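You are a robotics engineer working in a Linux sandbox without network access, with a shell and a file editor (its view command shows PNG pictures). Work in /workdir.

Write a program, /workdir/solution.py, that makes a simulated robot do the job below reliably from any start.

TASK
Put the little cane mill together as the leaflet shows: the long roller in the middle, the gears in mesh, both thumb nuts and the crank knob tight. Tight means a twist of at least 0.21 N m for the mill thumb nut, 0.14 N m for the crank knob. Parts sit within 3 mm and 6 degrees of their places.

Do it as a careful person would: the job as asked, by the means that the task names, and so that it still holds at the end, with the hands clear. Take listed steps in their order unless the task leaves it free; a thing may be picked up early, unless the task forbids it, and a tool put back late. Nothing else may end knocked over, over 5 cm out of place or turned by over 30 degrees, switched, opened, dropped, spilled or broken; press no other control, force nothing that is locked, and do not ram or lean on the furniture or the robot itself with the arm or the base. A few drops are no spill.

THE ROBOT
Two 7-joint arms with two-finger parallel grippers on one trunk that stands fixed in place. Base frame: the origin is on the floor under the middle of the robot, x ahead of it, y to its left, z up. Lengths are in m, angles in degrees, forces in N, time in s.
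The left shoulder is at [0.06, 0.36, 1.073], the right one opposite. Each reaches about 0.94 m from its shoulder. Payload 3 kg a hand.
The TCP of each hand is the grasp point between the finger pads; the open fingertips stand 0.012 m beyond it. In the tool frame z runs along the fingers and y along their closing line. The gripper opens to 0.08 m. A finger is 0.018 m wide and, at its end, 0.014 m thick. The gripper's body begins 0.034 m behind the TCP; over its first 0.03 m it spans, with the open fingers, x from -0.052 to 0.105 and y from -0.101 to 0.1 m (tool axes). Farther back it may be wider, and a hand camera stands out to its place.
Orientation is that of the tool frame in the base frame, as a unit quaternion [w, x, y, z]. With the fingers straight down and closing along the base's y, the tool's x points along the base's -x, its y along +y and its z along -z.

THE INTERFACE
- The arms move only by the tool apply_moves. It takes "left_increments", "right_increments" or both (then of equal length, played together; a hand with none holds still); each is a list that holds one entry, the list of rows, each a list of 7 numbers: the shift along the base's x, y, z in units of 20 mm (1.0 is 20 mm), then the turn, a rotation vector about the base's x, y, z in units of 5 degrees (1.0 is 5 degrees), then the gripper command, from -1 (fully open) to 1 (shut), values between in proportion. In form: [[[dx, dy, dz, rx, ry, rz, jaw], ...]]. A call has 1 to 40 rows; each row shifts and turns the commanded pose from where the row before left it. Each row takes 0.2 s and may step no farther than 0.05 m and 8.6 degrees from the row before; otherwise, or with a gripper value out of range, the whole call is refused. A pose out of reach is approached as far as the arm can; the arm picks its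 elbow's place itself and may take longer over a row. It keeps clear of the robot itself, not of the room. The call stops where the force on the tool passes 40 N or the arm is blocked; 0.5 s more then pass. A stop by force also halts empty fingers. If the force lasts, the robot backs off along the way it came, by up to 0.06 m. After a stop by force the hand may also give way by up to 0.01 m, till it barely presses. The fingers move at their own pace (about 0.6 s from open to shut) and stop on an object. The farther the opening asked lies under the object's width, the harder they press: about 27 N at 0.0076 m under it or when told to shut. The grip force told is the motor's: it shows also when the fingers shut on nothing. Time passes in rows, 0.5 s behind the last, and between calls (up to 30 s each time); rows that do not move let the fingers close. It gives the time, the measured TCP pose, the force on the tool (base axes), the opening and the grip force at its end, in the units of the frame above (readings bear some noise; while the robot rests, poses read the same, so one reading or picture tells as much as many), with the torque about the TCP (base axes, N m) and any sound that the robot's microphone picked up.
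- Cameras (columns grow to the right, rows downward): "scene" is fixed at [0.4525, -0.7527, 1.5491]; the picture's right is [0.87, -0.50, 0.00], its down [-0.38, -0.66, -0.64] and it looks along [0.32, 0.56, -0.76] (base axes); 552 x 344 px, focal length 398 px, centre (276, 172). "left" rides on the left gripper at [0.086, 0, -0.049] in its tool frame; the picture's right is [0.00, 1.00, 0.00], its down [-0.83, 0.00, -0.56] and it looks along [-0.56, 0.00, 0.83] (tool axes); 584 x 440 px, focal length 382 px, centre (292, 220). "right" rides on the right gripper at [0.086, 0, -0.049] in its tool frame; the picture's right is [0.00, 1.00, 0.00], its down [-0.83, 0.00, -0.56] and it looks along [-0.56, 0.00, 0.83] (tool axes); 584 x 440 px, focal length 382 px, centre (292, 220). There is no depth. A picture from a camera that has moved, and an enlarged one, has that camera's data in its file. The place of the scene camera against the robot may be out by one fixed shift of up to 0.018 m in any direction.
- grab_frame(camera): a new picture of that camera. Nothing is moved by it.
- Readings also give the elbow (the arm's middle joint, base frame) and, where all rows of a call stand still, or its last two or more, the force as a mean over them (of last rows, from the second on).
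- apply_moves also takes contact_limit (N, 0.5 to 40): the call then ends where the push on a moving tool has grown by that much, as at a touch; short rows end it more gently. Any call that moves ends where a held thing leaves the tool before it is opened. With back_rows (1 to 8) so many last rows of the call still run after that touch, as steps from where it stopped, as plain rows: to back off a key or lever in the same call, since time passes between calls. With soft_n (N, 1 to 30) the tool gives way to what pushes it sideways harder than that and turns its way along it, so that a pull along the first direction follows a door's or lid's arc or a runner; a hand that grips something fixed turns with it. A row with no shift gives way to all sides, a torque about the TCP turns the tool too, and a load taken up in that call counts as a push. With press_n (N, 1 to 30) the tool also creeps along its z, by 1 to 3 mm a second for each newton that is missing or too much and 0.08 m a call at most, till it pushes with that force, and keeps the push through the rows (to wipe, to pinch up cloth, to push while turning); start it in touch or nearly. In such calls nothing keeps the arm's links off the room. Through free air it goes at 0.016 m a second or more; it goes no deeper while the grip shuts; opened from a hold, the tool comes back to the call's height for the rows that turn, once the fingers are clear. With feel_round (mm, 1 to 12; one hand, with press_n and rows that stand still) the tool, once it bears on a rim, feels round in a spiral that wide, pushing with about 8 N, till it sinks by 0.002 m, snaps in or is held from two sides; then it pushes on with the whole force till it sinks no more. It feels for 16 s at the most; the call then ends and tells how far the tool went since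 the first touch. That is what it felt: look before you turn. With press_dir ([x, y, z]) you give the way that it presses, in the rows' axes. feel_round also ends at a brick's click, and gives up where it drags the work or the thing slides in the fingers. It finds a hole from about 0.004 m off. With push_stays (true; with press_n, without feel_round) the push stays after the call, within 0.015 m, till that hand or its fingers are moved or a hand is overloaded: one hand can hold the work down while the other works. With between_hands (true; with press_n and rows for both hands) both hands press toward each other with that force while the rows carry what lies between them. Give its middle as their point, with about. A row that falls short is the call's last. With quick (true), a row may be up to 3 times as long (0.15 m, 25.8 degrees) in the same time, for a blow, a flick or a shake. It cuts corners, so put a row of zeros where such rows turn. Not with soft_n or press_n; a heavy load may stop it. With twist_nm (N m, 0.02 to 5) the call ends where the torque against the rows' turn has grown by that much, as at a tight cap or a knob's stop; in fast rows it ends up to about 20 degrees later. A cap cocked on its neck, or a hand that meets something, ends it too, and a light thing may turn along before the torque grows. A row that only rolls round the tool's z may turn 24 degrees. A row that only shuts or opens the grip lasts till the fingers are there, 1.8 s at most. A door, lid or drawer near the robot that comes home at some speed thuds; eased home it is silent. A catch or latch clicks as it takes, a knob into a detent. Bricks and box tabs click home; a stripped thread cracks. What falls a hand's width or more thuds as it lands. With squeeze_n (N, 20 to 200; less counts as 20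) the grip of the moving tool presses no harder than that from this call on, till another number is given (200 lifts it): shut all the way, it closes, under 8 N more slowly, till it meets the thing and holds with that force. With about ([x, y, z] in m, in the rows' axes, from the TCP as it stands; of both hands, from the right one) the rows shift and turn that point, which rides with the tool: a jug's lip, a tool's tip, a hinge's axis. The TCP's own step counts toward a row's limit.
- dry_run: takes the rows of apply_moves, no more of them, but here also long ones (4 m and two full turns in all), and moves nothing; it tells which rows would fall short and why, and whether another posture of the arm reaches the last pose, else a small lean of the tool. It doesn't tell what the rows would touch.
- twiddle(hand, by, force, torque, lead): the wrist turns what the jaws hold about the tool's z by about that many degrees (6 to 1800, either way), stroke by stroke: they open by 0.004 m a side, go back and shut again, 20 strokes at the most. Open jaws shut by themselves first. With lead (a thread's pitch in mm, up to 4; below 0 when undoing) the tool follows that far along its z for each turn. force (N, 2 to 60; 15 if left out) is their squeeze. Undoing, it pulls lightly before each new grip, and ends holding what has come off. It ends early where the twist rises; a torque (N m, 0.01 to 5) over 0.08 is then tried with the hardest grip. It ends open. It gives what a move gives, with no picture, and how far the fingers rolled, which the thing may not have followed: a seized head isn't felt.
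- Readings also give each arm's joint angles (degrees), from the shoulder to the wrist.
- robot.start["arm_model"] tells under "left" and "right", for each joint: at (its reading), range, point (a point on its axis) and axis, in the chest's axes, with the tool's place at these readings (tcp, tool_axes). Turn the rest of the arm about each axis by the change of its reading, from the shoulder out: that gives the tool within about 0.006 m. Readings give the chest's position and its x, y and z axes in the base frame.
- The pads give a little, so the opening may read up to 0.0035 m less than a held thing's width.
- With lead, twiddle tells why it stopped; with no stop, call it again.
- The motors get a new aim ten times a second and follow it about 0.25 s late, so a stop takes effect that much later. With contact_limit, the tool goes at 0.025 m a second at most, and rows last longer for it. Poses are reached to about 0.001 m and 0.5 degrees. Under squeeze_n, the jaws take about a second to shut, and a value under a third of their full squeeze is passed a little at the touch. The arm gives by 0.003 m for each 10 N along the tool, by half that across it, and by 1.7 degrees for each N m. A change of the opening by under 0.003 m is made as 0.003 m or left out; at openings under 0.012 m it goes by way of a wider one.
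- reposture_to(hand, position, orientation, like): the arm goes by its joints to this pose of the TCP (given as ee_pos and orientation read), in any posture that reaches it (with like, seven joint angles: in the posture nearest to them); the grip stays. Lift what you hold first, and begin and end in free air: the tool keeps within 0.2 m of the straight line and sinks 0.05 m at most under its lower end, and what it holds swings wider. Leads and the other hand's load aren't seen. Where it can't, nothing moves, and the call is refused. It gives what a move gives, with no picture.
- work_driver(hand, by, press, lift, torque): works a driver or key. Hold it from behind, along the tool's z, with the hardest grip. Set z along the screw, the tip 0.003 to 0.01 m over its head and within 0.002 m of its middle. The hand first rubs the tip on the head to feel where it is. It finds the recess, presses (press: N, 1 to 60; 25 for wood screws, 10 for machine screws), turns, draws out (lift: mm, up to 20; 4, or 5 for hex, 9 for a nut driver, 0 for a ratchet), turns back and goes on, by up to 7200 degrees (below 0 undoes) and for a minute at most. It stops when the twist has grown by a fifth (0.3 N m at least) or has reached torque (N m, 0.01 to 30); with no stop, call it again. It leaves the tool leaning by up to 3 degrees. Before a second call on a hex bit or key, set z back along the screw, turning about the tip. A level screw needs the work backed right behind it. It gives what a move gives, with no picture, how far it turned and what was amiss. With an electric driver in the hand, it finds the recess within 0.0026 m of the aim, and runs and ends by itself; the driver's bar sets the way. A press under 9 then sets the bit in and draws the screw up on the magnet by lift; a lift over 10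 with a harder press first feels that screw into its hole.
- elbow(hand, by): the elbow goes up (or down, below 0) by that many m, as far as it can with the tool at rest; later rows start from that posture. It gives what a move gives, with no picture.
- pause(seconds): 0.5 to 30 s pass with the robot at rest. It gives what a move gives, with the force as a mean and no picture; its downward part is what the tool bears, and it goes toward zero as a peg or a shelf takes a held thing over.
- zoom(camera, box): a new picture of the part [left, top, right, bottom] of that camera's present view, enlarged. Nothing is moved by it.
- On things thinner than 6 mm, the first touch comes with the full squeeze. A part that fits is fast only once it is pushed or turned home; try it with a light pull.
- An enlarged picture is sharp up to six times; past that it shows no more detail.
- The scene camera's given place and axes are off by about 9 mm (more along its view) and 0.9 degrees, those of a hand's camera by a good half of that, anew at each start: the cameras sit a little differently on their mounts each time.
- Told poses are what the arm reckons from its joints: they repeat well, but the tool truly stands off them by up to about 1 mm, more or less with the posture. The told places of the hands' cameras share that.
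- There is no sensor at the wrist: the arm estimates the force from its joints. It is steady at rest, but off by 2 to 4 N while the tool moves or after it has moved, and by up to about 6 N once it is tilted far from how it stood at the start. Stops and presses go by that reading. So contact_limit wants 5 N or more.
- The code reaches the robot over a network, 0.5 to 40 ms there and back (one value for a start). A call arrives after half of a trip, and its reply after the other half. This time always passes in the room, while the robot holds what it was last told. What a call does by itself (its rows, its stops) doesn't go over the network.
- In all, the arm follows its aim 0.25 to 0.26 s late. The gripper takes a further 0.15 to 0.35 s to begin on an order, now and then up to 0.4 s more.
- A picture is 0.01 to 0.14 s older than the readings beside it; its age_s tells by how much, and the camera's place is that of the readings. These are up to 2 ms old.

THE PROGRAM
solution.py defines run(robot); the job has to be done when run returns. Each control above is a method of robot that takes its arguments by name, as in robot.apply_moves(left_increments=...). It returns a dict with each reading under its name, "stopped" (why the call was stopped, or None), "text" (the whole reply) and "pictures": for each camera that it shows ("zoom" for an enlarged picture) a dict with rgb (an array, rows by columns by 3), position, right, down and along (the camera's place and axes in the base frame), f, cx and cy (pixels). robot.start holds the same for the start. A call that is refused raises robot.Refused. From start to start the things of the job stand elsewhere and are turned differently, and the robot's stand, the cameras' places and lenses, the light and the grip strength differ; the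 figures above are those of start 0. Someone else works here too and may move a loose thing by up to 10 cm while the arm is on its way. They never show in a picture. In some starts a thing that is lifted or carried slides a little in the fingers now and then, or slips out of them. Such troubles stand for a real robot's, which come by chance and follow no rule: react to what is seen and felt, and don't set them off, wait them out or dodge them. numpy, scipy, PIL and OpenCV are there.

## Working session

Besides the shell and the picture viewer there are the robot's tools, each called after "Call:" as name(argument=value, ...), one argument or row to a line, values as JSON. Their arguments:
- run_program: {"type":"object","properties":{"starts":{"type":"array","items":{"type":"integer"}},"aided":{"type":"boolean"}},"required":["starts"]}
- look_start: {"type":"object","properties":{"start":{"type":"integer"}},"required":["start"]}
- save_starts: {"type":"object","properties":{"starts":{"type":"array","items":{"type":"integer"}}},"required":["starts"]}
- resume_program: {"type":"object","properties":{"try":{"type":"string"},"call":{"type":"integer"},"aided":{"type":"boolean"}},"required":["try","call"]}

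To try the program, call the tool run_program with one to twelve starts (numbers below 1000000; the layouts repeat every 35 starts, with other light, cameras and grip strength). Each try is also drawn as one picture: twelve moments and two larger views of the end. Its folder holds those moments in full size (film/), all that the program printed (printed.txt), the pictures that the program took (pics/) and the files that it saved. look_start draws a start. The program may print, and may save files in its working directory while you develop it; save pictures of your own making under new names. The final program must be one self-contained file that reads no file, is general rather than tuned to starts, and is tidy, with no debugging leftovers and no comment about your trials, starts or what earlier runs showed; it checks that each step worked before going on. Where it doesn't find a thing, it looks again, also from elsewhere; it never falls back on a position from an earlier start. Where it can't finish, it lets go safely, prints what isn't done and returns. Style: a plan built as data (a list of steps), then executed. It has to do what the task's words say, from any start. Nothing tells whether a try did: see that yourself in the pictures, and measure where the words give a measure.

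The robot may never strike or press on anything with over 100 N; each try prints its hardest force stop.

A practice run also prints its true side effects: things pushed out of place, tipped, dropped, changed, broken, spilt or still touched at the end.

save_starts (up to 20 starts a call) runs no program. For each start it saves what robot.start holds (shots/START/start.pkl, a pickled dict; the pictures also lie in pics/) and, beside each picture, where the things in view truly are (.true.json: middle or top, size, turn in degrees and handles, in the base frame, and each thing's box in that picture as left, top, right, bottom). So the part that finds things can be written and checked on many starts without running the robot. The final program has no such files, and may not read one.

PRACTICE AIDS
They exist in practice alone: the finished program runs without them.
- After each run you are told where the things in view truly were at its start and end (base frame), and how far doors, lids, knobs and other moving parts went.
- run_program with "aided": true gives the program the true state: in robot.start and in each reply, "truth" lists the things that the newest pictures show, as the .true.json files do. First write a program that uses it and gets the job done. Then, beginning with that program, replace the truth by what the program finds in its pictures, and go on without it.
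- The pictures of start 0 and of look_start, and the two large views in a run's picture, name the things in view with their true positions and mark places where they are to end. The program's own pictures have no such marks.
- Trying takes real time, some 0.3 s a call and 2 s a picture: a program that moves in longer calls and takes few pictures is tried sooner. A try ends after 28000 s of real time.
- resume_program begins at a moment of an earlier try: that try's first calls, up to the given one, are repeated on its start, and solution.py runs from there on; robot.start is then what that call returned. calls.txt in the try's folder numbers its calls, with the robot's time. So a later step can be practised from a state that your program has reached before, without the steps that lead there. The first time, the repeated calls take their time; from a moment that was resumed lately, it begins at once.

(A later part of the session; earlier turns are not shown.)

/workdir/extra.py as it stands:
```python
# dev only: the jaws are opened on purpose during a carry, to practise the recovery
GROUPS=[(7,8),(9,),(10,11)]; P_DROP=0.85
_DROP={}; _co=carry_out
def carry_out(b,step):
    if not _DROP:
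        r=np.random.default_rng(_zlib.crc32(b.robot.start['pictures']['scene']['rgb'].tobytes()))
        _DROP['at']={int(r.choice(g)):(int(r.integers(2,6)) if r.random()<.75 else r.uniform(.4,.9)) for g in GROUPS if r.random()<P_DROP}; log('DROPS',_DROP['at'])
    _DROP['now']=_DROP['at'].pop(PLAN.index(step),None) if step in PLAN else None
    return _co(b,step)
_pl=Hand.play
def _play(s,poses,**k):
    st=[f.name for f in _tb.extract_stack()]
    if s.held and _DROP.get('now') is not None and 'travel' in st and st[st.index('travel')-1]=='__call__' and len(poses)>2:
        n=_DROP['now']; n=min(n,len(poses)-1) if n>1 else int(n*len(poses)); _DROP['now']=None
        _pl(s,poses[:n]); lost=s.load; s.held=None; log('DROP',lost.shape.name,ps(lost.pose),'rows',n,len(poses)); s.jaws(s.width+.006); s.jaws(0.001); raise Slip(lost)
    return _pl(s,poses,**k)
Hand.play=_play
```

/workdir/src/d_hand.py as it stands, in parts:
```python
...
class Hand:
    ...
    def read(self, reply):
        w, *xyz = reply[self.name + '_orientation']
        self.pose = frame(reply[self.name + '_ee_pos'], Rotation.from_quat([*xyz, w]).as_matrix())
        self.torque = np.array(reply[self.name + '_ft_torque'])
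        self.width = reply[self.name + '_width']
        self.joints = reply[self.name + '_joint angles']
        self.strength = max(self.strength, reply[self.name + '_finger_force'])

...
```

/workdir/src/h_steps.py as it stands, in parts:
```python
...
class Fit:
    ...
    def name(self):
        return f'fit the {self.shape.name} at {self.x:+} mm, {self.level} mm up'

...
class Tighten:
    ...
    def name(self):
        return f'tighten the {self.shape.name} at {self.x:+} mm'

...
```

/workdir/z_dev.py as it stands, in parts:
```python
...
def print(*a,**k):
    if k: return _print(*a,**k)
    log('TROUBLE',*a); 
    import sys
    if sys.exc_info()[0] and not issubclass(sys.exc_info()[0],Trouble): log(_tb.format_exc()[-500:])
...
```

Call:
run_program(
  starts=[5052,5001,5002,5003,5004,5005,5007,5008,5010,5011,5012,5013],
)

```text
start 5052: the program ran to its end; ended at 751 s after 511 calls; force stops 0; side effects: none; picture: runs/076_start5052/film.png
truly, at the start (base frame, m): cane mill base middle [0.771, 0.011, 0.799], turned -91.0 degrees; mill bush middle [0.77, 0.391, 0.743], turned -86.0 degrees; mill bush middle [0.711, 0.387, 0.743], turned -86.0 degrees; short mill roller middle [0.85, 0.396, 0.797], turned -86.0 degrees; mill gear middle [0.641, 0.382, 0.741], turned -86.0 degrees; mill bush middle [0.792, 0.337, 0.743], turned 104.0 degrees; mill bush middle [0.716, 0.302, 0.743], turned -86.0 degrees; long mill roller middle [0.861, 0.226, 0.81], turned -86.0 degrees; mill gear middle [0.646, 0.298, 0.741], turned -86.0 degrees; mill bush middle [0.781, 0.221, 0.743], turned -86.0 degrees; mill bush middle [0.721, 0.217, 0.743], turned -86.0 degrees; short mill roller middle [0.856, 0.311, 0.797], turned -86.0 degrees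; mill gear middle [0.652, 0.213, 0.741], turned -86.0 degrees; mill spacer middle [0.848, -0.353, 0.78], turned -98.0 degrees; mill spacer middle [0.84, -0.412, 0.78], turned -98.0 degrees; mill top plate middle [0.728, -0.29, 0.747], turned -98.0 degrees
truly, at the end (base frame, m): cane mill base middle [0.714, 0.019, 0.799], turned -61.0 degrees; short mill roller middle [0.7, 0.06, 0.813], turned -105.0 degrees; mill gear middle [0.641, 0.382, 0.741], turned -86.0 degrees; mill bush middle [0.721, 0.022, 0.759], turned 58.0 degrees; mill bush middle [0.716, 0.302, 0.743], turned -86.0 degrees; long mill roller middle [0.72, 0.022, 0.826], turned -61.0 degrees; mill gear middle [0.646, 0.298, 0.741], turned -86.0 degrees; mill bush middle [0.781, 0.221, 0.743], turned -86.0 degrees; mill bush middle [0.721, 0.217, 0.743], turned -86.0 degrees; short mill roller middle [0.74, -0.014, 0.813], turned -105.0 degrees; mill gear middle [0.652, 0.213, 0.741], turned -86.0 degrees; mill spacer middle [0.672, 0.11, 0.794], turned -100.0 degrees; mill spacer middle [0.769, -0.064, 0.794], turned -138.0 degrees; mill top plate middle [0.728, -0.29, 0.747], turned -98.0 degrees; mill crank middle [0.804, -0.237, 0.766], turned -98.0 degrees; mill thumb nut middle [0.656, -0.194, 0.741], turned -98.0 degrees

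start 5001: the program ran to its end; ended at 846 s after 570 calls; force stops 0; side effects: none; picture: runs/076_start5001/film.png
truly, at the start (base frame, m): cane mill base middle [0.768, 0.063, 0.799], turned 179.0 degrees; mill bush middle [0.763, 0.444, 0.743], turned -85.0 degrees; mill bush middle [0.703, 0.439, 0.743], turned -85.0 degrees; short mill roller middle [0.843, 0.452, 0.797], turned -85.0 degrees; mill gear middle [0.634, 0.432, 0.741], turned -85.0 degrees; mill bush middle [0.797, 0.371, 0.743], turned 119.0 degrees; mill bush middle [0.747, 0.324, 0.743], turned -46.0 degrees; long mill roller middle [0.858, 0.282, 0.81], turned -85.0 degrees; mill gear middle [0.641, 0.348, 0.741], turned -85.0 degrees; mill bush middle [0.779, 0.275, 0.743], turned -85.0 degrees; mill bush middle [0.719, 0.27, 0.743], turned -85.0 degrees; short mill roller middle [0.851, 0.367, 0.797], turned -85.0 degrees; mill gear middle [0.649, 0.263, 0.741], turned -85.0 degrees; mill spacer middle [0.883, -0.24, 0.78], turned -80.0 degrees; mill spacer middle [0.893, -0.299, 0.78], turned -80.0 degrees; mill top plate middle [0.75, -0.218, 0.747], turned -80.0 degrees
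truly, at the end (base frame, m): cane mill base middle [0.676, 0.073, 0.799], turned 139.0 degrees; mill bush middle [0.671, 0.067, 0.759], turned -124.0 degrees; mill bush middle [0.703, 0.439, 0.743], turned -85.0 degrees; short mill roller middle [0.637, 0.095, 0.813], turned -116.0 degrees; mill gear middle [0.634, 0.432, 0.741], turned -85.0 degrees; mill bush middle [0.797, 0.371, 0.743], turned 119.0 degrees; mill bush middle [0.702, 0.039, 0.759], turned -86.0 degrees; long mill roller middle [0.671, 0.067, 0.826], turned 139.0 degrees; mill gear middle [0.641, 0.348, 0.741], turned -85.0 degrees; mill bush middle [0.637, 0.094, 0.759], turned -115.0 degrees; mill bush middle [0.719, 0.27, 0.743], turned -85.0 degrees; short mill roller middle [0.701, 0.039, 0.813], turned -85.0 degrees; mill gear middle [0.649, 0.263, 0.741], turned -85.0 degrees; mill spacer middle [0.746, 0.001, 0.794], turned -20.0 degrees; mill spacer middle [0.594, 0.132, 0.794], turned -79.0 degrees; mill top plate middle [0.75, -0.218, 0.747], turned -80.0 degrees

start 5002: the program ran to its end; ended at 753 s after 523 calls; force stops 0; side effects: none; picture: runs/076_start5002/film.png
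truly, at the start (base frame, m): cane mill base middle [0.773, -0.032, 0.799], turned -30.0 degrees; mill bush middle [0.767, 0.322, 0.743], turned -91.0 degrees; mill bush middle [0.707, 0.323, 0.743], turned -91.0 degrees; short mill roller middle [0.847, 0.322, 0.797], turned -91.0 degrees; mill gear middle [0.637, 0.324, 0.741], turned -91.0 degrees; mill bush middle [0.779, 0.25, 0.743], turned -66.0 degrees; mill bush middle [0.705, 0.258, 0.743], turned 81.0 degrees; long mill roller middle [0.845, 0.152, 0.81], turned -91.0 degrees; mill gear middle [0.636, 0.239, 0.741], turned -91.0 degrees; mill bush middle [0.786, 0.171, 0.743], turned -10.0 degrees; mill bush middle [0.705, 0.153, 0.743], turned -91.0 degrees; short mill roller middle [0.846, 0.237, 0.797], turned -91.0 degrees; mill gear middle [0.635, 0.154, 0.741], turned -91.0 degrees; mill spacer middle [0.865, -0.362, 0.78], turned -78.0 degrees; mill spacer middle [0.877, -0.421, 0.78], turned -78.0 degrees; mill top plate middle [0.732, -0.343, 0.747], turned -78.0 degrees
truly, at the end (base frame, m): cane mill base middle [0.67, -0.055, 0.799], turned -1.0 degrees; mill bush middle [0.767, 0.322, 0.743], turned -91.0 degrees; mill bush middle [0.707, 0.323, 0.743], turned -91.0 degrees; short mill roller middle [0.627, -0.046, 0.813], turned -137.0 degrees; mill gear middle [0.637, 0.324, 0.741], turned -91.0 degrees; mill bush middle [0.779, 0.25, 0.743], turned -66.0 degrees; mill bush middle [0.671, -0.047, 0.759], turned 76.0 degrees; long mill roller middle [0.672, -0.048, 0.826], turned 179.0 degrees; mill gear middle [0.636, 0.239, 0.741], turned -91.0 degrees; mill bush middle [0.628, -0.046, 0.759], turned -105.0 degrees; short mill roller middle [0.712, -0.047, 0.813], turned -106.0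 degrees; mill gear middle [0.635, 0.154, 0.741], turned -91.0 degrees; mill spacer middle [0.57, -0.044, 0.794], turned -45.0 degrees; mill spacer middle [0.77, -0.048, 0.794], turned -45.0 degrees; mill top plate middle [0.732, -0.343, 0.747], turned -78.0 degrees; mill crank middle [0.785, -0.267, 0.766], turned -78.0 degrees

start 5003: the program ran to its end; ended at 900 s after 576 calls; force stops 0; side effects: none; picture: runs/076_start5003/film.png
truly, at the start (base frame, m): cane mill base middle [0.791, -0.119, 0.799], turned -18.0 degrees; mill bush middle [0.77, 0.251, 0.743], turned -92.0 degrees; mill bush middle [0.71, 0.252, 0.743], turned -92.0 degrees; short mill roller middle [0.849, 0.249, 0.797], turned -92.0 degrees; mill gear middle [0.64, 0.254, 0.741], turned -92.0 degrees; mill bush middle [0.758, 0.128, 0.743], turned -71.0 degrees; mill bush middle [0.759, 0.17, 0.743], turned 91.0 degrees; long mill roller middle [0.845, 0.079, 0.81], turned -92.0 degrees; mill gear middle [0.637, 0.169, 0.741], turned -92.0 degrees; mill bush middle [0.765, 0.081, 0.743], turned -92.0 degrees; mill bush middle [0.705, 0.083, 0.743], turned -92.0 degrees; short mill roller middle [0.847, 0.164, 0.797], turned -92.0 degrees; mill gear middle [0.635, 0.084, 0.741], turned -92.0 degrees; mill spacer middle [0.866, -0.471, 0.78], turned -87.0 degrees; mill spacer middle [0.869, -0.531, 0.78], turned -87.0 degrees; mill top plate middle [0.738, -0.432, 0.747], turned -87.0 degrees
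truly, at the end (base frame, m): cane mill base middle [0.678, -0.063, 0.799], turned -3.0 degrees; mill bush middle [0.72, -0.057, 0.759], turned -87.0 degrees; mill bush middle [0.678, -0.054, 0.759], turned -97.0 degrees; short mill roller middle [0.72, -0.057, 0.813], turned -109.0 degrees; mill gear middle [0.64, 0.254, 0.741], turned -91.0 degrees; mill bush middle [0.761, 0.132, 0.743], turned -67.0 degrees; mill bush middle [0.759, 0.17, 0.743], turned 92.0 degrees; long mill roller middle [0.678, -0.053, 0.826], turned -95.0 degrees; mill gear middle [0.637, 0.169, 0.741], turned -91.0 degrees; mill bush middle [0.791, 0.098, 0.743], turned -99.0 degrees; mill bush middle [0.637, -0.052, 0.759], turned -94.0 degrees; short mill roller middle [0.637, -0.052, 0.813], turned 160.0 degrees; mill gear middle [0.635, 0.084, 0.741], turned -91.0 degrees; mill spacer middle [0.778, -0.059, 0.794], turned -55.0 degrees; mill spacer middle [0.579, -0.048, 0.794], turned -21.0 degrees; mill top plate middle [0.738, -0.432, 0.747], turned -87.0 degrees

start 5004: the program ran to its end; ended at 925 s after 610 calls; force stops 0; side effects: none; picture: runs/076_start5004/film.png
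truly, at the start (base frame, m): cane mill base middle [0.734, 0.01, 0.799], turned 22.0 degrees; mill bush middle [0.778, 0.38, 0.743], turned -92.0 degrees; mill bush middle [0.718, 0.382, 0.743], turned -92.0 degrees; short mill roller middle [0.858, 0.378, 0.797], turned -92.0 degrees; mill gear middle [0.648, 0.384, 0.741], turned -92.0 degrees; mill bush middle [0.804, 0.336, 0.743], turned -177.0 degrees; mill bush middle [0.71, 0.33, 0.743], turned 80.0 degrees; long mill roller middle [0.853, 0.208, 0.81], turned -92.0 degrees; mill gear middle [0.646, 0.299, 0.741], turned -92.0 degrees; mill bush middle [0.756, 0.209, 0.743], turned 7.0 degrees; mill bush middle [0.713, 0.212, 0.743], turned -92.0 degrees; short mill roller middle [0.856, 0.293, 0.797], turned -92.0 degrees; mill gear middle [0.643, 0.214, 0.741], turned -92.0 degrees; mill spacer middle [0.855, -0.335, 0.78], turned -89.0 degrees; mill spacer middle [0.857, -0.395, 0.78], turned -89.0 degrees; mill top plate middle [0.728, -0.293, 0.747], turned -89.0 degrees
truly, at the end (base frame, m): cane mill base middle [0.682, -0.023, 0.799], turned -29.0 degrees; mill bush middle [0.65, 0.004, 0.759], turned -136.0 degrees; mill bush middle [0.718, 0.382, 0.743], turned -92.0 degrees; short mill roller middle [0.65, 0.004, 0.813], turned -164.0 degrees; mill gear middle [0.648, 0.384, 0.741], turned -92.0 degrees; mill bush middle [0.686, -0.015, 0.759], turned 142.0 degrees; mill bush middle [0.71, 0.33, 0.743], turned 80.0 degrees; long mill roller middle [0.686, -0.015, 0.826], turned 151.0 degrees; mill gear middle [0.646, 0.299, 0.741], turned -92.0 degrees; mill bush middle [0.722, -0.036, 0.759], turned -13.0 degrees; mill bush middle [0.713, 0.212, 0.743], turned -92.0 degrees; short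 mill roller middle [0.723, -0.036, 0.813], turned -133.0 degrees; mill gear middle [0.643, 0.214, 0.741], turned -92.0 degrees; mill spacer middle [0.774, -0.064, 0.794], turned -84.0 degrees; mill spacer middle [0.598, 0.032, 0.794], turned -19.0 degrees; mill top plate middle [0.728, -0.293, 0.747], turned -89.0 degrees

start 5005: the program ran to its end; ended at 660 s after 468 calls; force stops 0; side effects: none; picture: runs/076_start5005/film.png
truly, at the start (base frame, m): cane mill base middle [0.77, -0.136, 0.799], turned -85.0 degrees; mill bush middle [0.771, 0.249, 0.743], turned -90.0 degrees; mill bush middle [0.711, 0.249, 0.743], turned -90.0 degrees; short mill roller middle [0.851, 0.249, 0.797], turned -90.0 degrees; mill gear middle [0.641, 0.249, 0.741], turned -90.0 degrees; mill bush middle [0.718, 0.191, 0.743], turned -30.0 degrees; mill bush middle [0.748, 0.121, 0.743], turned -5.0 degrees; long mill roller middle [0.851, 0.079, 0.81], turned -90.0 degrees; mill gear middle [0.641, 0.164, 0.741], turned -90.0 degrees; mill bush middle [0.771, 0.079, 0.743], turned -90.0 degrees; mill bush middle [0.711, 0.079, 0.743], turned -90.0 degrees; short mill roller middle [0.851, 0.164, 0.797], turned -90.0 degrees; mill gear middle [0.641, 0.079, 0.741], turned -90.0 degrees; mill spacer middle [0.867, -0.465, 0.78], turned -90.0 degrees; mill spacer middle [0.867, -0.525, 0.78], turned -90.0 degrees; mill top plate middle [0.74, -0.42, 0.747], turned -90.0 degrees
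truly, at the end (base frame, m): cane mill base middle [0.666, -0.111, 0.799], turned -131.0 degrees; mill bush middle [0.771, 0.249, 0.743], turned -90.0 degrees; mill bush middle [0.71, 0.249, 0.743], turned -90.0 degrees; short mill roller middle [0.644, -0.149, 0.813], turned -145.0 degrees; mill gear middle [0.64, 0.249, 0.741], turned -90.0 degrees; long mill roller middle [0.672, -0.117, 0.826], turned -131.0 degrees; mill gear middle [0.641, 0.164, 0.741], turned -90.0 degrees; mill bush middle [0.771, 0.079, 0.743], turned -90.0 degrees; mill bush middle [0.672, -0.117, 0.759], turned -57.0 degrees; short mill roller middle [0.7, -0.084, 0.813], turned -115.0 degrees; mill gear middle [0.641, 0.079, 0.741], turned -90.0 degrees; mill spacer middle [0.607, -0.192, 0.794], turned -58.0 degrees; mill spacer middle [0.739, -0.041, 0.794], turned -46.0 degrees; mill top plate middle [0.74, -0.42, 0.747], turned -90.0 degrees; mill crank middle [0.807, -0.356, 0.766], turned -90.0 degrees; mill thumb nut middle [0.655, -0.335, 0.741], turned -90.0 degrees

start 5007: the program ran to its end; ended at 766 s after 522 calls; force stops 0; side effects: none; picture: runs/076_start5007/film.png
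truly, at the start (base frame, m): cane mill base middle [0.799, -0.103, 0.799], turned -172.0 degrees; mill bush middle [0.778, 0.279, 0.743], turned -91.0 degrees; mill bush middle [0.718, 0.279, 0.743], turned -91.0 degrees; short mill roller middle [0.858, 0.278, 0.797], turned -91.0 degrees; mill gear middle [0.648, 0.28, 0.741], turned -91.0 degrees; mill bush middle [0.775, 0.164, 0.743], turned 145.0 degrees; mill bush middle [0.722, 0.168, 0.743], turned -36.0 degrees; long mill roller middle [0.856, 0.108, 0.81], turned -91.0 degrees; mill gear middle [0.647, 0.195, 0.741], turned -91.0 degrees; mill bush middle [0.791, 0.115, 0.743], turned -101.0 degrees; mill bush middle [0.716, 0.109, 0.743], turned -91.0 degrees; short mill roller middle [0.857, 0.193, 0.797], turned -91.0 degrees; mill gear middle [0.646, 0.11, 0.741], turned -91.0 degrees; mill spacer middle [0.89, -0.395, 0.78], turned -73.0 degrees; mill spacer middle [0.907, -0.452, 0.78], turned -73.0 degrees; mill top plate middle [0.755, -0.389, 0.747], turned -73.0 degrees
truly, at the end (base frame, m): cane mill base middle [0.686, -0.032, 0.799], turned 165.0 degrees; mill bush middle [0.778, 0.279, 0.743], turned -91.0 degrees; mill bush middle [0.718, 0.279, 0.743], turned -91.0 degrees; short mill roller middle [0.643, -0.029, 0.813], turned -120.0 degrees; mill gear middle [0.648, 0.28, 0.741], turned -91.0 degrees; mill bush middle [0.685, -0.04, 0.759], turned -60.0 degrees; long mill roller middle [0.685, -0.039, 0.826], turned 166.0 degrees; mill gear middle [0.647, 0.195, 0.741], turned -91.0 degrees; mill bush middle [0.725, -0.052, 0.759], turned -90.0 degrees; mill bush middle [0.716, 0.109, 0.743], turned -91.0 degrees; short mill roller middle [0.724, -0.052, 0.813], turned -119.0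 degrees; mill gear middle [0.646, 0.11, 0.741], turned -91.0 degrees; mill spacer middle [0.781, -0.067, 0.794], turned -59.0 degrees; mill spacer middle [0.587, -0.014, 0.794], turned -2.0 degrees; mill top plate middle [0.755, -0.389, 0.747], turned -73.0 degrees; mill crank middle [0.827, -0.29, 0.754], turned 171.0 degrees

start 5008: the program ran to its end; ended at 654 s after 459 calls; force stops 0; side effects: none; picture: runs/076_start5008/film.png
truly, at the start (base frame, m): cane mill base middle [0.771, -0.033, 0.799], turned -145.0 degrees; mill bush middle [0.781, 0.329, 0.743], turned -89.0 degrees; mill bush middle [0.721, 0.329, 0.743], turned -89.0 degrees; short mill roller middle [0.861, 0.33, 0.797], turned -89.0 degrees; mill gear middle [0.651, 0.328, 0.741], turned -89.0 degrees; mill bush middle [0.81, 0.214, 0.743], turned 42.0 degrees; mill bush middle [0.715, 0.257, 0.743], turned -56.0 degrees; long mill roller middle [0.863, 0.16, 0.81], turned -89.0 degrees; mill gear middle [0.652, 0.243, 0.741], turned -89.0 degrees; mill bush middle [0.783, 0.159, 0.743], turned -89.0 degrees; mill bush middle [0.723, 0.159, 0.743], turned -89.0 degrees; short mill roller middle [0.862, 0.245, 0.797], turned -89.0 degrees; mill gear middle [0.653, 0.158, 0.741], turned -89.0 degrees; mill spacer middle [0.874, -0.358, 0.78], turned -87.0 degrees; mill spacer middle [0.878, -0.418, 0.78], turned -87.0 degrees; mill top plate middle [0.745, -0.32, 0.747], turned -87.0 degrees
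truly, at the end (base frame, m): cane mill base middle [0.667, -0.047, 0.799], turned 176.0 degrees; mill bush middle [0.667, -0.055, 0.759], turned -104.0 degrees; mill bush middle [0.721, 0.329, 0.743], turned -89.0 degrees; short mill roller middle [0.625, -0.052, 0.813], turned -140.0 degrees; mill gear middle [0.651, 0.328, 0.741], turned -89.0 degrees; mill bush middle [0.81, 0.214, 0.743], turned 42.0 degrees; mill bush middle [0.715, 0.257, 0.743], turned -56.0 degrees; long mill roller middle [0.667, -0.055, 0.826], turned 175.0 degrees; mill gear middle [0.652, 0.243, 0.741], turned -89.0 degrees; mill bush middle [0.625, -0.052, 0.759], turned -109.0 degrees; short mill roller middle [0.708, -0.058, 0.813], turned -110.0 degrees; mill gear middle [0.653, 0.158, 0.741], turned -89.0 degrees; mill spacer middle [0.766, -0.062, 0.794], turned -57.0 degrees; mill spacer middle [0.567, -0.048, 0.794], turned -51.0 degrees; mill top plate middle [0.745, -0.32, 0.747], turned -87.0 degrees; mill crank middle [0.808, -0.253, 0.766], turned -87.0 degrees

start 5010: the program ran to its end; ended at 941 s after 625 calls; force stops 0; side effects: none; picture: runs/076_start5010/film.png
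truly, at the start (base frame, m): cane mill base middle [0.821, -0.142, 0.799], turned -93.0 degrees; mill bush middle [0.78, 0.235, 0.743], turned -90.0 degrees; mill bush middle [0.72, 0.235, 0.743], turned -90.0 degrees; short mill roller middle [0.86, 0.235, 0.797], turned -90.0 degrees; mill gear middle [0.65, 0.235, 0.741], turned -90.0 degrees; mill bush middle [0.807, 0.163, 0.743], turned 14.0 degrees; mill bush middle [0.727, 0.173, 0.743], turned 33.0 degrees; long mill roller middle [0.86, 0.065, 0.81], turned -90.0 degrees; mill gear middle [0.65, 0.15, 0.741], turned -90.0 degrees; mill bush middle [0.781, 0.086, 0.743], turned -55.0 degrees; mill bush middle [0.72, 0.065, 0.743], turned -90.0 degrees; short mill roller middle [0.86, 0.15, 0.797], turned -90.0 degrees; mill gear middle [0.65, 0.065, 0.741], turned -90.0 degrees; mill spacer middle [0.878, -0.469, 0.78], turned -86.0 degrees; mill spacer middle [0.882, -0.529, 0.78], turned -86.0 degrees; mill top plate middle [0.749, -0.432, 0.747], turned -86.0 degrees
truly, at the end (base frame, m): cane mill base middle [0.652, -0.127, 0.799], turned -122.0 degrees; mill bush middle [0.659, -0.131, 0.759], turned 177.0 degrees; short mill roller middle [0.682, -0.096, 0.813], turned -136.0 degrees; mill gear middle [0.65, 0.235, 0.741], turned -90.0 degrees; mill bush middle [0.807, 0.163, 0.743], turned 14.0 degrees; long mill roller middle [0.659, -0.131, 0.826], turned 148.0 degrees; mill gear middle [0.65, 0.15, 0.741], turned -90.0 degrees; mill bush middle [0.772, 0.092, 0.743], turned -48.0 degrees; mill bush middle [0.72, 0.065, 0.743], turned -90.0 degrees; short mill roller middle [0.637, -0.166, 0.813], turned -137.0 degrees; mill gear middle [0.65, 0.065, 0.741], turned -90.0 degrees; mill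 spacer middle [0.607, -0.217, 0.794], turned 20.0 degrees; mill spacer middle [0.712, -0.047, 0.794], turned -41.0 degrees; mill top plate middle [0.749, -0.432, 0.747], turned -86.0 degrees; mill crank middle [0.812, -0.365, 0.766], turned -86.0 degrees; mill thumb nut middle [0.658, -0.353, 0.741], turned -86.0 degrees

start 5011: the program ran to its end; ended at 700 s after 481 calls; force stops 0; side effects: none; picture: runs/076_start5011/film.png
truly, at the start (base frame, m): cane mill base middle [0.818, 0.051, 0.799], turned -172.0 degrees; mill bush middle [0.781, 0.419, 0.743], turned -92.0 degrees; mill bush middle [0.721, 0.421, 0.743], turned -92.0 degrees; short mill roller middle [0.861, 0.417, 0.797], turned -92.0 degrees; mill gear middle [0.651, 0.424, 0.741], turned -92.0 degrees; mill bush middle [0.805, 0.325, 0.743], turned -136.0 degrees; mill bush middle [0.709, 0.371, 0.743], turned 105.0 degrees; long mill roller middle [0.855, 0.247, 0.81], turned -92.0 degrees; mill gear middle [0.648, 0.339, 0.741], turned -92.0 degrees; mill bush middle [0.765, 0.269, 0.743], turned 124.0 degrees; mill bush middle [0.715, 0.251, 0.743], turned -92.0 degrees; short mill roller middle [0.858, 0.332, 0.797], turned -92.0 degrees; mill gear middle [0.645, 0.254, 0.741], turned -92.0 degrees; mill spacer middle [0.853, -0.269, 0.78], turned -93.0 degrees; mill spacer middle [0.849, -0.329, 0.78], turned -93.0 degrees; mill top plate middle [0.729, -0.217, 0.747], turned -93.0 degrees
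truly, at the end (base frame, m): cane mill base middle [0.685, 0.065, 0.799], turned 138.0 degrees; mill bush middle [0.71, 0.032, 0.759], turned -135.0 degrees; mill bush middle [0.721, 0.421, 0.743], turned -92.0 degrees; short mill roller middle [0.71, 0.032, 0.813], turned -148.0 degrees; mill gear middle [0.651, 0.424, 0.741], turned -92.0 degrees; mill bush middle [0.805, 0.325, 0.743], turned -136.0 degrees; mill bush middle [0.709, 0.371, 0.743], turned 105.0 degrees; long mill roller middle [0.678, 0.058, 0.826], turned -42.0 degrees; mill gear middle [0.648, 0.339, 0.741], turned -92.0 degrees; mill bush middle [0.678, 0.059, 0.759], turned -103.0 degrees; short mill roller middle [0.647, 0.087, 0.813], turned -117.0 degrees; mill gear middle [0.645, 0.254, 0.741], turned -92.0 degrees; mill spacer middle [0.753, -0.009, 0.794], turned -12.0 degrees; mill spacer middle [0.605, 0.126, 0.794], turned -70.0 degrees; mill top plate middle [0.729, -0.217, 0.747], turned -93.0 degrees; mill crank middle [0.799, -0.157, 0.766], turned -93.0 degrees

start 5012: the program ran to its end; ended at 801 s after 543 calls; force stops 0; side effects: none; picture: runs/076_start5012/film.png
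truly, at the start (base frame, m): cane mill base middle [0.801, -0.146, 0.799], turned -31.0 degrees; mill bush middle [0.801, 0.241, 0.743], turned -99.0 degrees; mill bush middle [0.742, 0.251, 0.743], turned -99.0 degrees; short mill roller middle [0.88, 0.229, 0.797], turned -99.0 degrees; mill gear middle [0.673, 0.261, 0.741], turned -99.0 degrees; mill bush middle [0.784, 0.136, 0.743], turned -14.0 degrees; mill bush middle [0.777, 0.201, 0.743], turned 117.0 degrees; long mill roller middle [0.854, 0.061, 0.81], turned -99.0 degrees; mill gear middle [0.66, 0.177, 0.741], turned -99.0 degrees; mill bush middle [0.798, 0.082, 0.743], turned -123.0 degrees; mill bush middle [0.716, 0.083, 0.743], turned -99.0 degrees; short mill roller middle [0.867, 0.145, 0.797], turned -99.0 degrees; mill gear middle [0.647, 0.093, 0.741], turned -99.0 degrees; mill spacer middle [0.867, -0.487, 0.78], turned -91.0 degrees; mill spacer middle [0.866, -0.547, 0.78], turned -91.0 degrees; mill top plate middle [0.741, -0.44, 0.747], turned -91.0 degrees
truly, at the end (base frame, m): cane mill base middle [0.67, -0.067, 0.799], turned 0.0 degrees; mill bush middle [0.801, 0.241, 0.743], turned -99.0 degrees; short mill roller middle [0.627, -0.058, 0.813], turned -133.0 degrees; mill gear middle [0.673, 0.261, 0.741], turned -99.0 degrees; mill bush middle [0.671, -0.058, 0.759], turned -15.0 degrees; mill bush middle [0.777, 0.201, 0.743], turned 117.0 degrees; long mill roller middle [0.671, -0.058, 0.826], turned -179.0 degrees; mill gear middle [0.66, 0.177, 0.741], turned -99.0 degrees; mill bush middle [0.716, 0.083, 0.743], turned -99.0 degrees; short mill roller middle [0.712, -0.057, 0.813], turned -106.0 degrees; mill gear middle [0.647, 0.093, 0.741], turned -99.0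 degrees; mill spacer middle [0.57, -0.058, 0.794], turned -46.0 degrees; mill spacer middle [0.77, -0.059, 0.794], turned -61.0 degrees; mill top plate middle [0.741, -0.44, 0.747], turned -91.0 degrees; mill crank middle [0.809, -0.377, 0.766], turned -91.0 degrees; mill thumb nut middle [0.657, -0.354, 0.741], turned -91.0 degrees

start 5013: the program ran to its end; ended at 657 s after 469 calls; force stops 0; side effects: none; picture: runs/076_start5013/film.png
truly, at the start (base frame, m): cane mill base middle [0.784, -0.095, 0.799], turned -90.0 degrees; mill bush middle [0.777, 0.281, 0.743], turned -88.0 degrees; mill bush middle [0.717, 0.279, 0.743], turned -88.0 degrees; short mill roller middle [0.857, 0.283, 0.797], turned -88.0 degrees; mill gear middle [0.647, 0.276, 0.741], turned -88.0 degrees; mill bush middle [0.808, 0.199, 0.743], turned -109.0 degrees; mill bush middle [0.771, 0.241, 0.743], turned 2.0 degrees; long mill roller middle [0.862, 0.113, 0.81], turned -88.0 degrees; mill gear middle [0.65, 0.191, 0.741], turned -88.0 degrees; mill bush middle [0.783, 0.111, 0.743], turned -88.0 degrees; mill bush middle [0.723, 0.109, 0.743], turned -88.0 degrees; short mill roller middle [0.86, 0.198, 0.797], turned -88.0 degrees; mill gear middle [0.653, 0.106, 0.741], turned -88.0 degrees; mill spacer middle [0.867, -0.415, 0.78], turned -90.0 degrees; mill spacer middle [0.867, -0.475, 0.78], turned -90.0 degrees; mill top plate middle [0.74, -0.37, 0.747], turned -90.0 degrees
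truly, at the end (base frame, m): cane mill base middle [0.676, -0.08, 0.799], turned -139.0 degrees; mill bush middle [0.777, 0.281, 0.743], turned -88.0 degrees; short mill roller middle [0.65, -0.114, 0.813], turned -124.0 degrees; mill gear middle [0.647, 0.276, 0.741], turned -88.0 degrees; mill bush middle [0.808, 0.199, 0.743], turned -109.0 degrees; mill bush middle [0.771, 0.241, 0.743], turned 2.0 degrees; long mill roller middle [0.681, -0.086, 0.826], turned -138.0 degrees; mill gear middle [0.65, 0.191, 0.741], turned -88.0 degrees; mill bush middle [0.681, -0.086, 0.759], turned -50.0 degrees; short mill roller middle [0.714, -0.059, 0.813], turned -154.0 degrees; mill gear middle [0.653, 0.106, 0.741], turned -88.0 degrees; mill spacer middle [0.607, -0.153, 0.794], turned -24.0 degrees; mill spacer middle [0.757, -0.021, 0.794], turned -64.0 degrees; mill top plate middle [0.74, -0.37, 0.747], turned -90.0 degrees; mill crank middle [0.807, -0.306, 0.766], turned -90.0 degrees; mill thumb nut middle [0.655, -0.285, 0.741], turned -90.0 degrees
```

```bash
cd /workdir; for s in runs/076_*; do echo "${s#runs/076_} $(grep -h "found .*\(roller\|spacer\)" $s/log.txt | sed 's/ real.*//; s/^ *[0-9]* *[0-9.]* *found //; s/ roller//; s/ y[-0-9.]*//' | tr '\n' ';' | cut -c1-200)"; grep "TROUBLE" $s/log.txt | grep -v "slipped\|no longer" | cut -c1-120; done; grep -c " DROP " runs/076_*/log.txt | awk -F: '{s+=$2} END{print s}'
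```

```text
start5001 short [842.2 452.5 735.5 l0.0];long [857.5 283.0 737.1 l0.0];spacer [872.9 -221.3 733.3 l0.0];spacer [894.4 -296.3 731.9 l0.0];
start5002 short [839.9 302.8 752.6 l0.0];long [845.3 151.0 737.0 l0.0];spacer [865.2 -361.3 733.8 l0.0];
start5003 short [833.7 150.1 752.5 l0.0];long [790.0 38.5 754.4 l90.7];long [845.2 79.0 736.2 l0.0];spacer [868.5 -532.1 734.9 l0.0];
 395  608.5 TROUBLE fit the long roller at +0 mm, 22 mm up: the left hand did not get where it was sent
start5004 short [792.6 261.3 734.9 l0.0];long [854.3 209.0 737.1 l0.0];spacer [664.8 -89.3 737.7 l80.4];spacer [854.5 -394.4 733.5 l0.0];
start5005 long [851.6 80.0 736.4 l0.0];spacer [867.2 -524.4 731.4 l0.0];
start5007 short [858.1 277.2 736.9 l0.0];spacer [827.4 -342.5 732.6 l0.0];
start5008 short [860.1 330.0 736.0 l0.0];long [861.6 159.7 736.6 l0.0];
start5010 short [860.0 235.0 737.3 l0.0];long [741.4 -3.3 764.4 l97.2];long [859.7 64.3 736.7 l0.0];spacer [868.0 -456.3 733.9 l0.0];spacer [868.1 -453.6 734.0 l0.0];
start5011 short [857.0 331.5 735.5 l0.0];spacer [849.8 -330.5 733.2 l0.0];
start5012 short [856.1 131.3 752.0 l0.0];long [852.8 61.1 736.6 l0.0];spacer [865.8 -547.3 733.6 l0.0];
start5013 short [859.1 199.1 737.1 l0.0];spacer [867.6 -415.9 734.2 l0.0];
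start5052 short [795.3 191.8 734.8 l0.0];long [861.6 226.4 736.6 l0.0];spacer [835.4 -392.2 732.5 l0.0];
 330  453.9 TROUBLE fit the long roller at +0 mm, 22 mm up: the long roller has slid down in the fingers
30
```

```bash
cd /workdir && : > extra.py && cat mk.sh && sh mk.sh && python3 -c "import ast;ast.parse(open('solution.py').read());print('ok')" && wc solution.py && cp solution.py good_077.py && grep -n -i -E "trial|start [0-9]|debug|until|log\b|open\(|imwrite|save|truth" solution.py | head -40; python3 -m pyflakes solution.py 2>&1 | head
```

```text
cat $(ls src/[a-y]*_*.py | LC_ALL=C sort) "$@" > solution.py
ok
  2270  13678 111014 solution.py
1420:def lower(hand, seat, entry, until=-0.006):
1426:            height = max(height, until)
1431:        if not max(until, 0) + 0.003 < short < entry - 0.004:
1436:def feed(hand, seat, entry, until=-0.006):
1439:    enough = until + 0.003 if until > 0 else np.clip(0.35 * entry, 0.003, 0.0055)
1441:    short = lower(hand, seat, entry, until)
1446:            short = lower(hand, seat, entry, until)
1453:            short = lower(hand, seat, entry, until)
2219:    """Until the plate holds them, parts can be knocked out of the base.
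python3.13: No module named pyflakes
```

```bash
cd /workdir && python3 - <<'E'
import ast,re
s=open('solution.py').read()
t=ast.parse(s)
names=[]
for n in t.body:
    if isinstance(n,(ast.FunctionDef,ast.ClassDef)):
        names.append(n.name)
        if isinstance(n,ast.ClassDef):
            for m in n.body:
                if isinstance(m,ast.FunctionDef) and not m.name.startswith('__'): names.append(m.name)
    elif isinstance(n,ast.Assign):
        for x in n.targets:
            for y in ast.walk(x):
                if isinstance(y,ast.Name): names.append(y.id)
    elif isinstance(n,(ast.Import,ast.ImportFrom)):
        for a in n.names: names.append(a.asname or a.name)
for n in names:
    if len(re.findall(r'\b'+n+r'\b',s))<2: print('unused',n)
E
grep -n "print(" solution.py; cat src/p_plan.py
```

```text
2247:            print(f'{step.name}: {trouble}')
2270:    print('Not done: ' + '; '.join(step.name for step in to_do) if to_do else 'The mill is put together.')
# ---------------------------------------------------------------- the plan

@dataclass
class Chore:
    """A step that is one action on the whole bench."""
    name: str
    action: object

    def __call__(self, bench):
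        self.action(bench)


def get_to_know(name):
    def action(bench):
        hand = bench.hands[name]
        bench.find_tray(hand)
        bench.calibrate(hand)
        bench.survey(hand)
    return action


OUTER, STUDS = (-PITCH, PITCH), (-STUD, STUD)
PLAN = [
    Chore('look over the left tray', get_to_know('left')),
    Chore('look over the right tray', get_to_know('right')),
    Chore('draw the base within reach', draw_base_near),
    Chore('look for what has fallen over', find_the_fallen),
    *[Fit('left', BUSH, x, 20, 10, BASE, (11, 30)) for x in HOLES],
    *[Fit('left', SHORT_ROLLER, x, 22, 16, BUSH, (10, 38), OFFSET_YAWS) for x in OUTER],
    Fit('left', LONG_ROLLER, 0, 22, 16, BUSH, (10, 38), SQUARE_YAWS),
    *[Fit('right', SPACER, x, 18, 120, BASE, (3, 138)) for x in STUDS],
    Fit('right', PLATE, 0, 110, 61, BASE, (STUD, 138), (0, 180)),
    *[Fit('left', BUSH, x, 110, 36, PLATE, (11, 120)) for x in OUTER],
    Fit('left', BUSH, 0, 110, 61, PLATE, (11, 120)),
    *[step for x in STUDS for step in (Fit('right', NUT, x, 128, 10, BASE, (3, 138)),
                                       Tighten('right', NUT, x, 120, pitch=1.25, twist=0.21))],
    FitInMesh('left', GEAR, -PITCH, 128, 18, SHORT_ROLLER, (5, 145)),
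    FitInMesh('left', GEAR, 0, 128, 43, LONG_ROLLER, (5, 157)),
    FitInMesh('left', GEAR, PITCH, 128, 18, SHORT_ROLLER, (5, 145)),
    FitOnSquare('right', CRANK, 0, 142, 29, LONG_ROLLER, (5, 157)),
    Fit('right', KNOB, 0, 162, 8, LONG_ROLLER, (2, 170)),
    TightenOnCrank('right', KNOB, 0, 157, pitch=1.0, twist=0.14),
]
ATTEMPTS, LOSSES = 7, 3  # how often a step is tried, and how often with a part that is lost


# ---------------------------------------------------------------- carrying it out

def free_hands(bench):
    """Backs both hands off from whatever they were at, and sets down what they hold."""
    for hand in bench.hands.values():
        if not hand.held:
            hand.let_go(hand.width + 2 * GAP)
        hand.go(shifted(hand.aim, max(0.0, min(0.06, 1.0 - hand.position[2])) * UP), pace=0.01)
    for hand in bench.hands.values():
        if hand.held:
            (put_away if bench.setbacks < ATTEMPTS - 1 else lay_down)(bench, hand)


def mend(bench, steps):
    """Until the plate holds them, parts can be knocked out of the base.

    Finds which were, from the top down since each hides those under it, and fits them again.
    """
    fits = [step for step in steps if isinstance(step, Fit)]
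    for step in reversed(fits):
        if any(part.shape is PLATE for part in bench.fitted):
            return
        step.review(bench)
        if not step.own(bench):
            step.gather(bench)
    for step in fits:
        step(bench)


def carry_out(bench, step):
    """Tries the step till it works, with the bench put in order after each setback. Returns whether it did."""
    losses = 0
    for bench.setbacks in range(ATTEMPTS):
        try:
            if bench.setbacks:
                free_hands(bench)
            if bench.setbacks and bench.base is not None and step in PLAN:
                bench.find_base(bench.hands['right'])
                mend(bench, PLAN[:PLAN.index(step) + 1])
            step(bench)
            return True
        except Exception as trouble:
            print(f'{step.name}: {trouble}')
            if isinstance(trouble, Slip):
                bench.last_seen = trouble.place
            losses += isinstance(trouble, Lost)
            if losses == LOSSES:
                break
    return False


def withdraw(bench):
    free_hands(bench)
    for hand in bench.hands.values():
        bench.park(hand)


def run(robot):
    bench = Bench(robot)
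    to_do = list(PLAN)
    while to_do and carry_out(bench, to_do[0]):
        to_do.pop(0)
    last = Chore('take the hands clear', withdraw)
    if not carry_out(bench, last):
        to_do.append(last)
    print('Not done: ' + '; '.join(step.name for step in to_do) if to_do else 'The mill is put together.')
```

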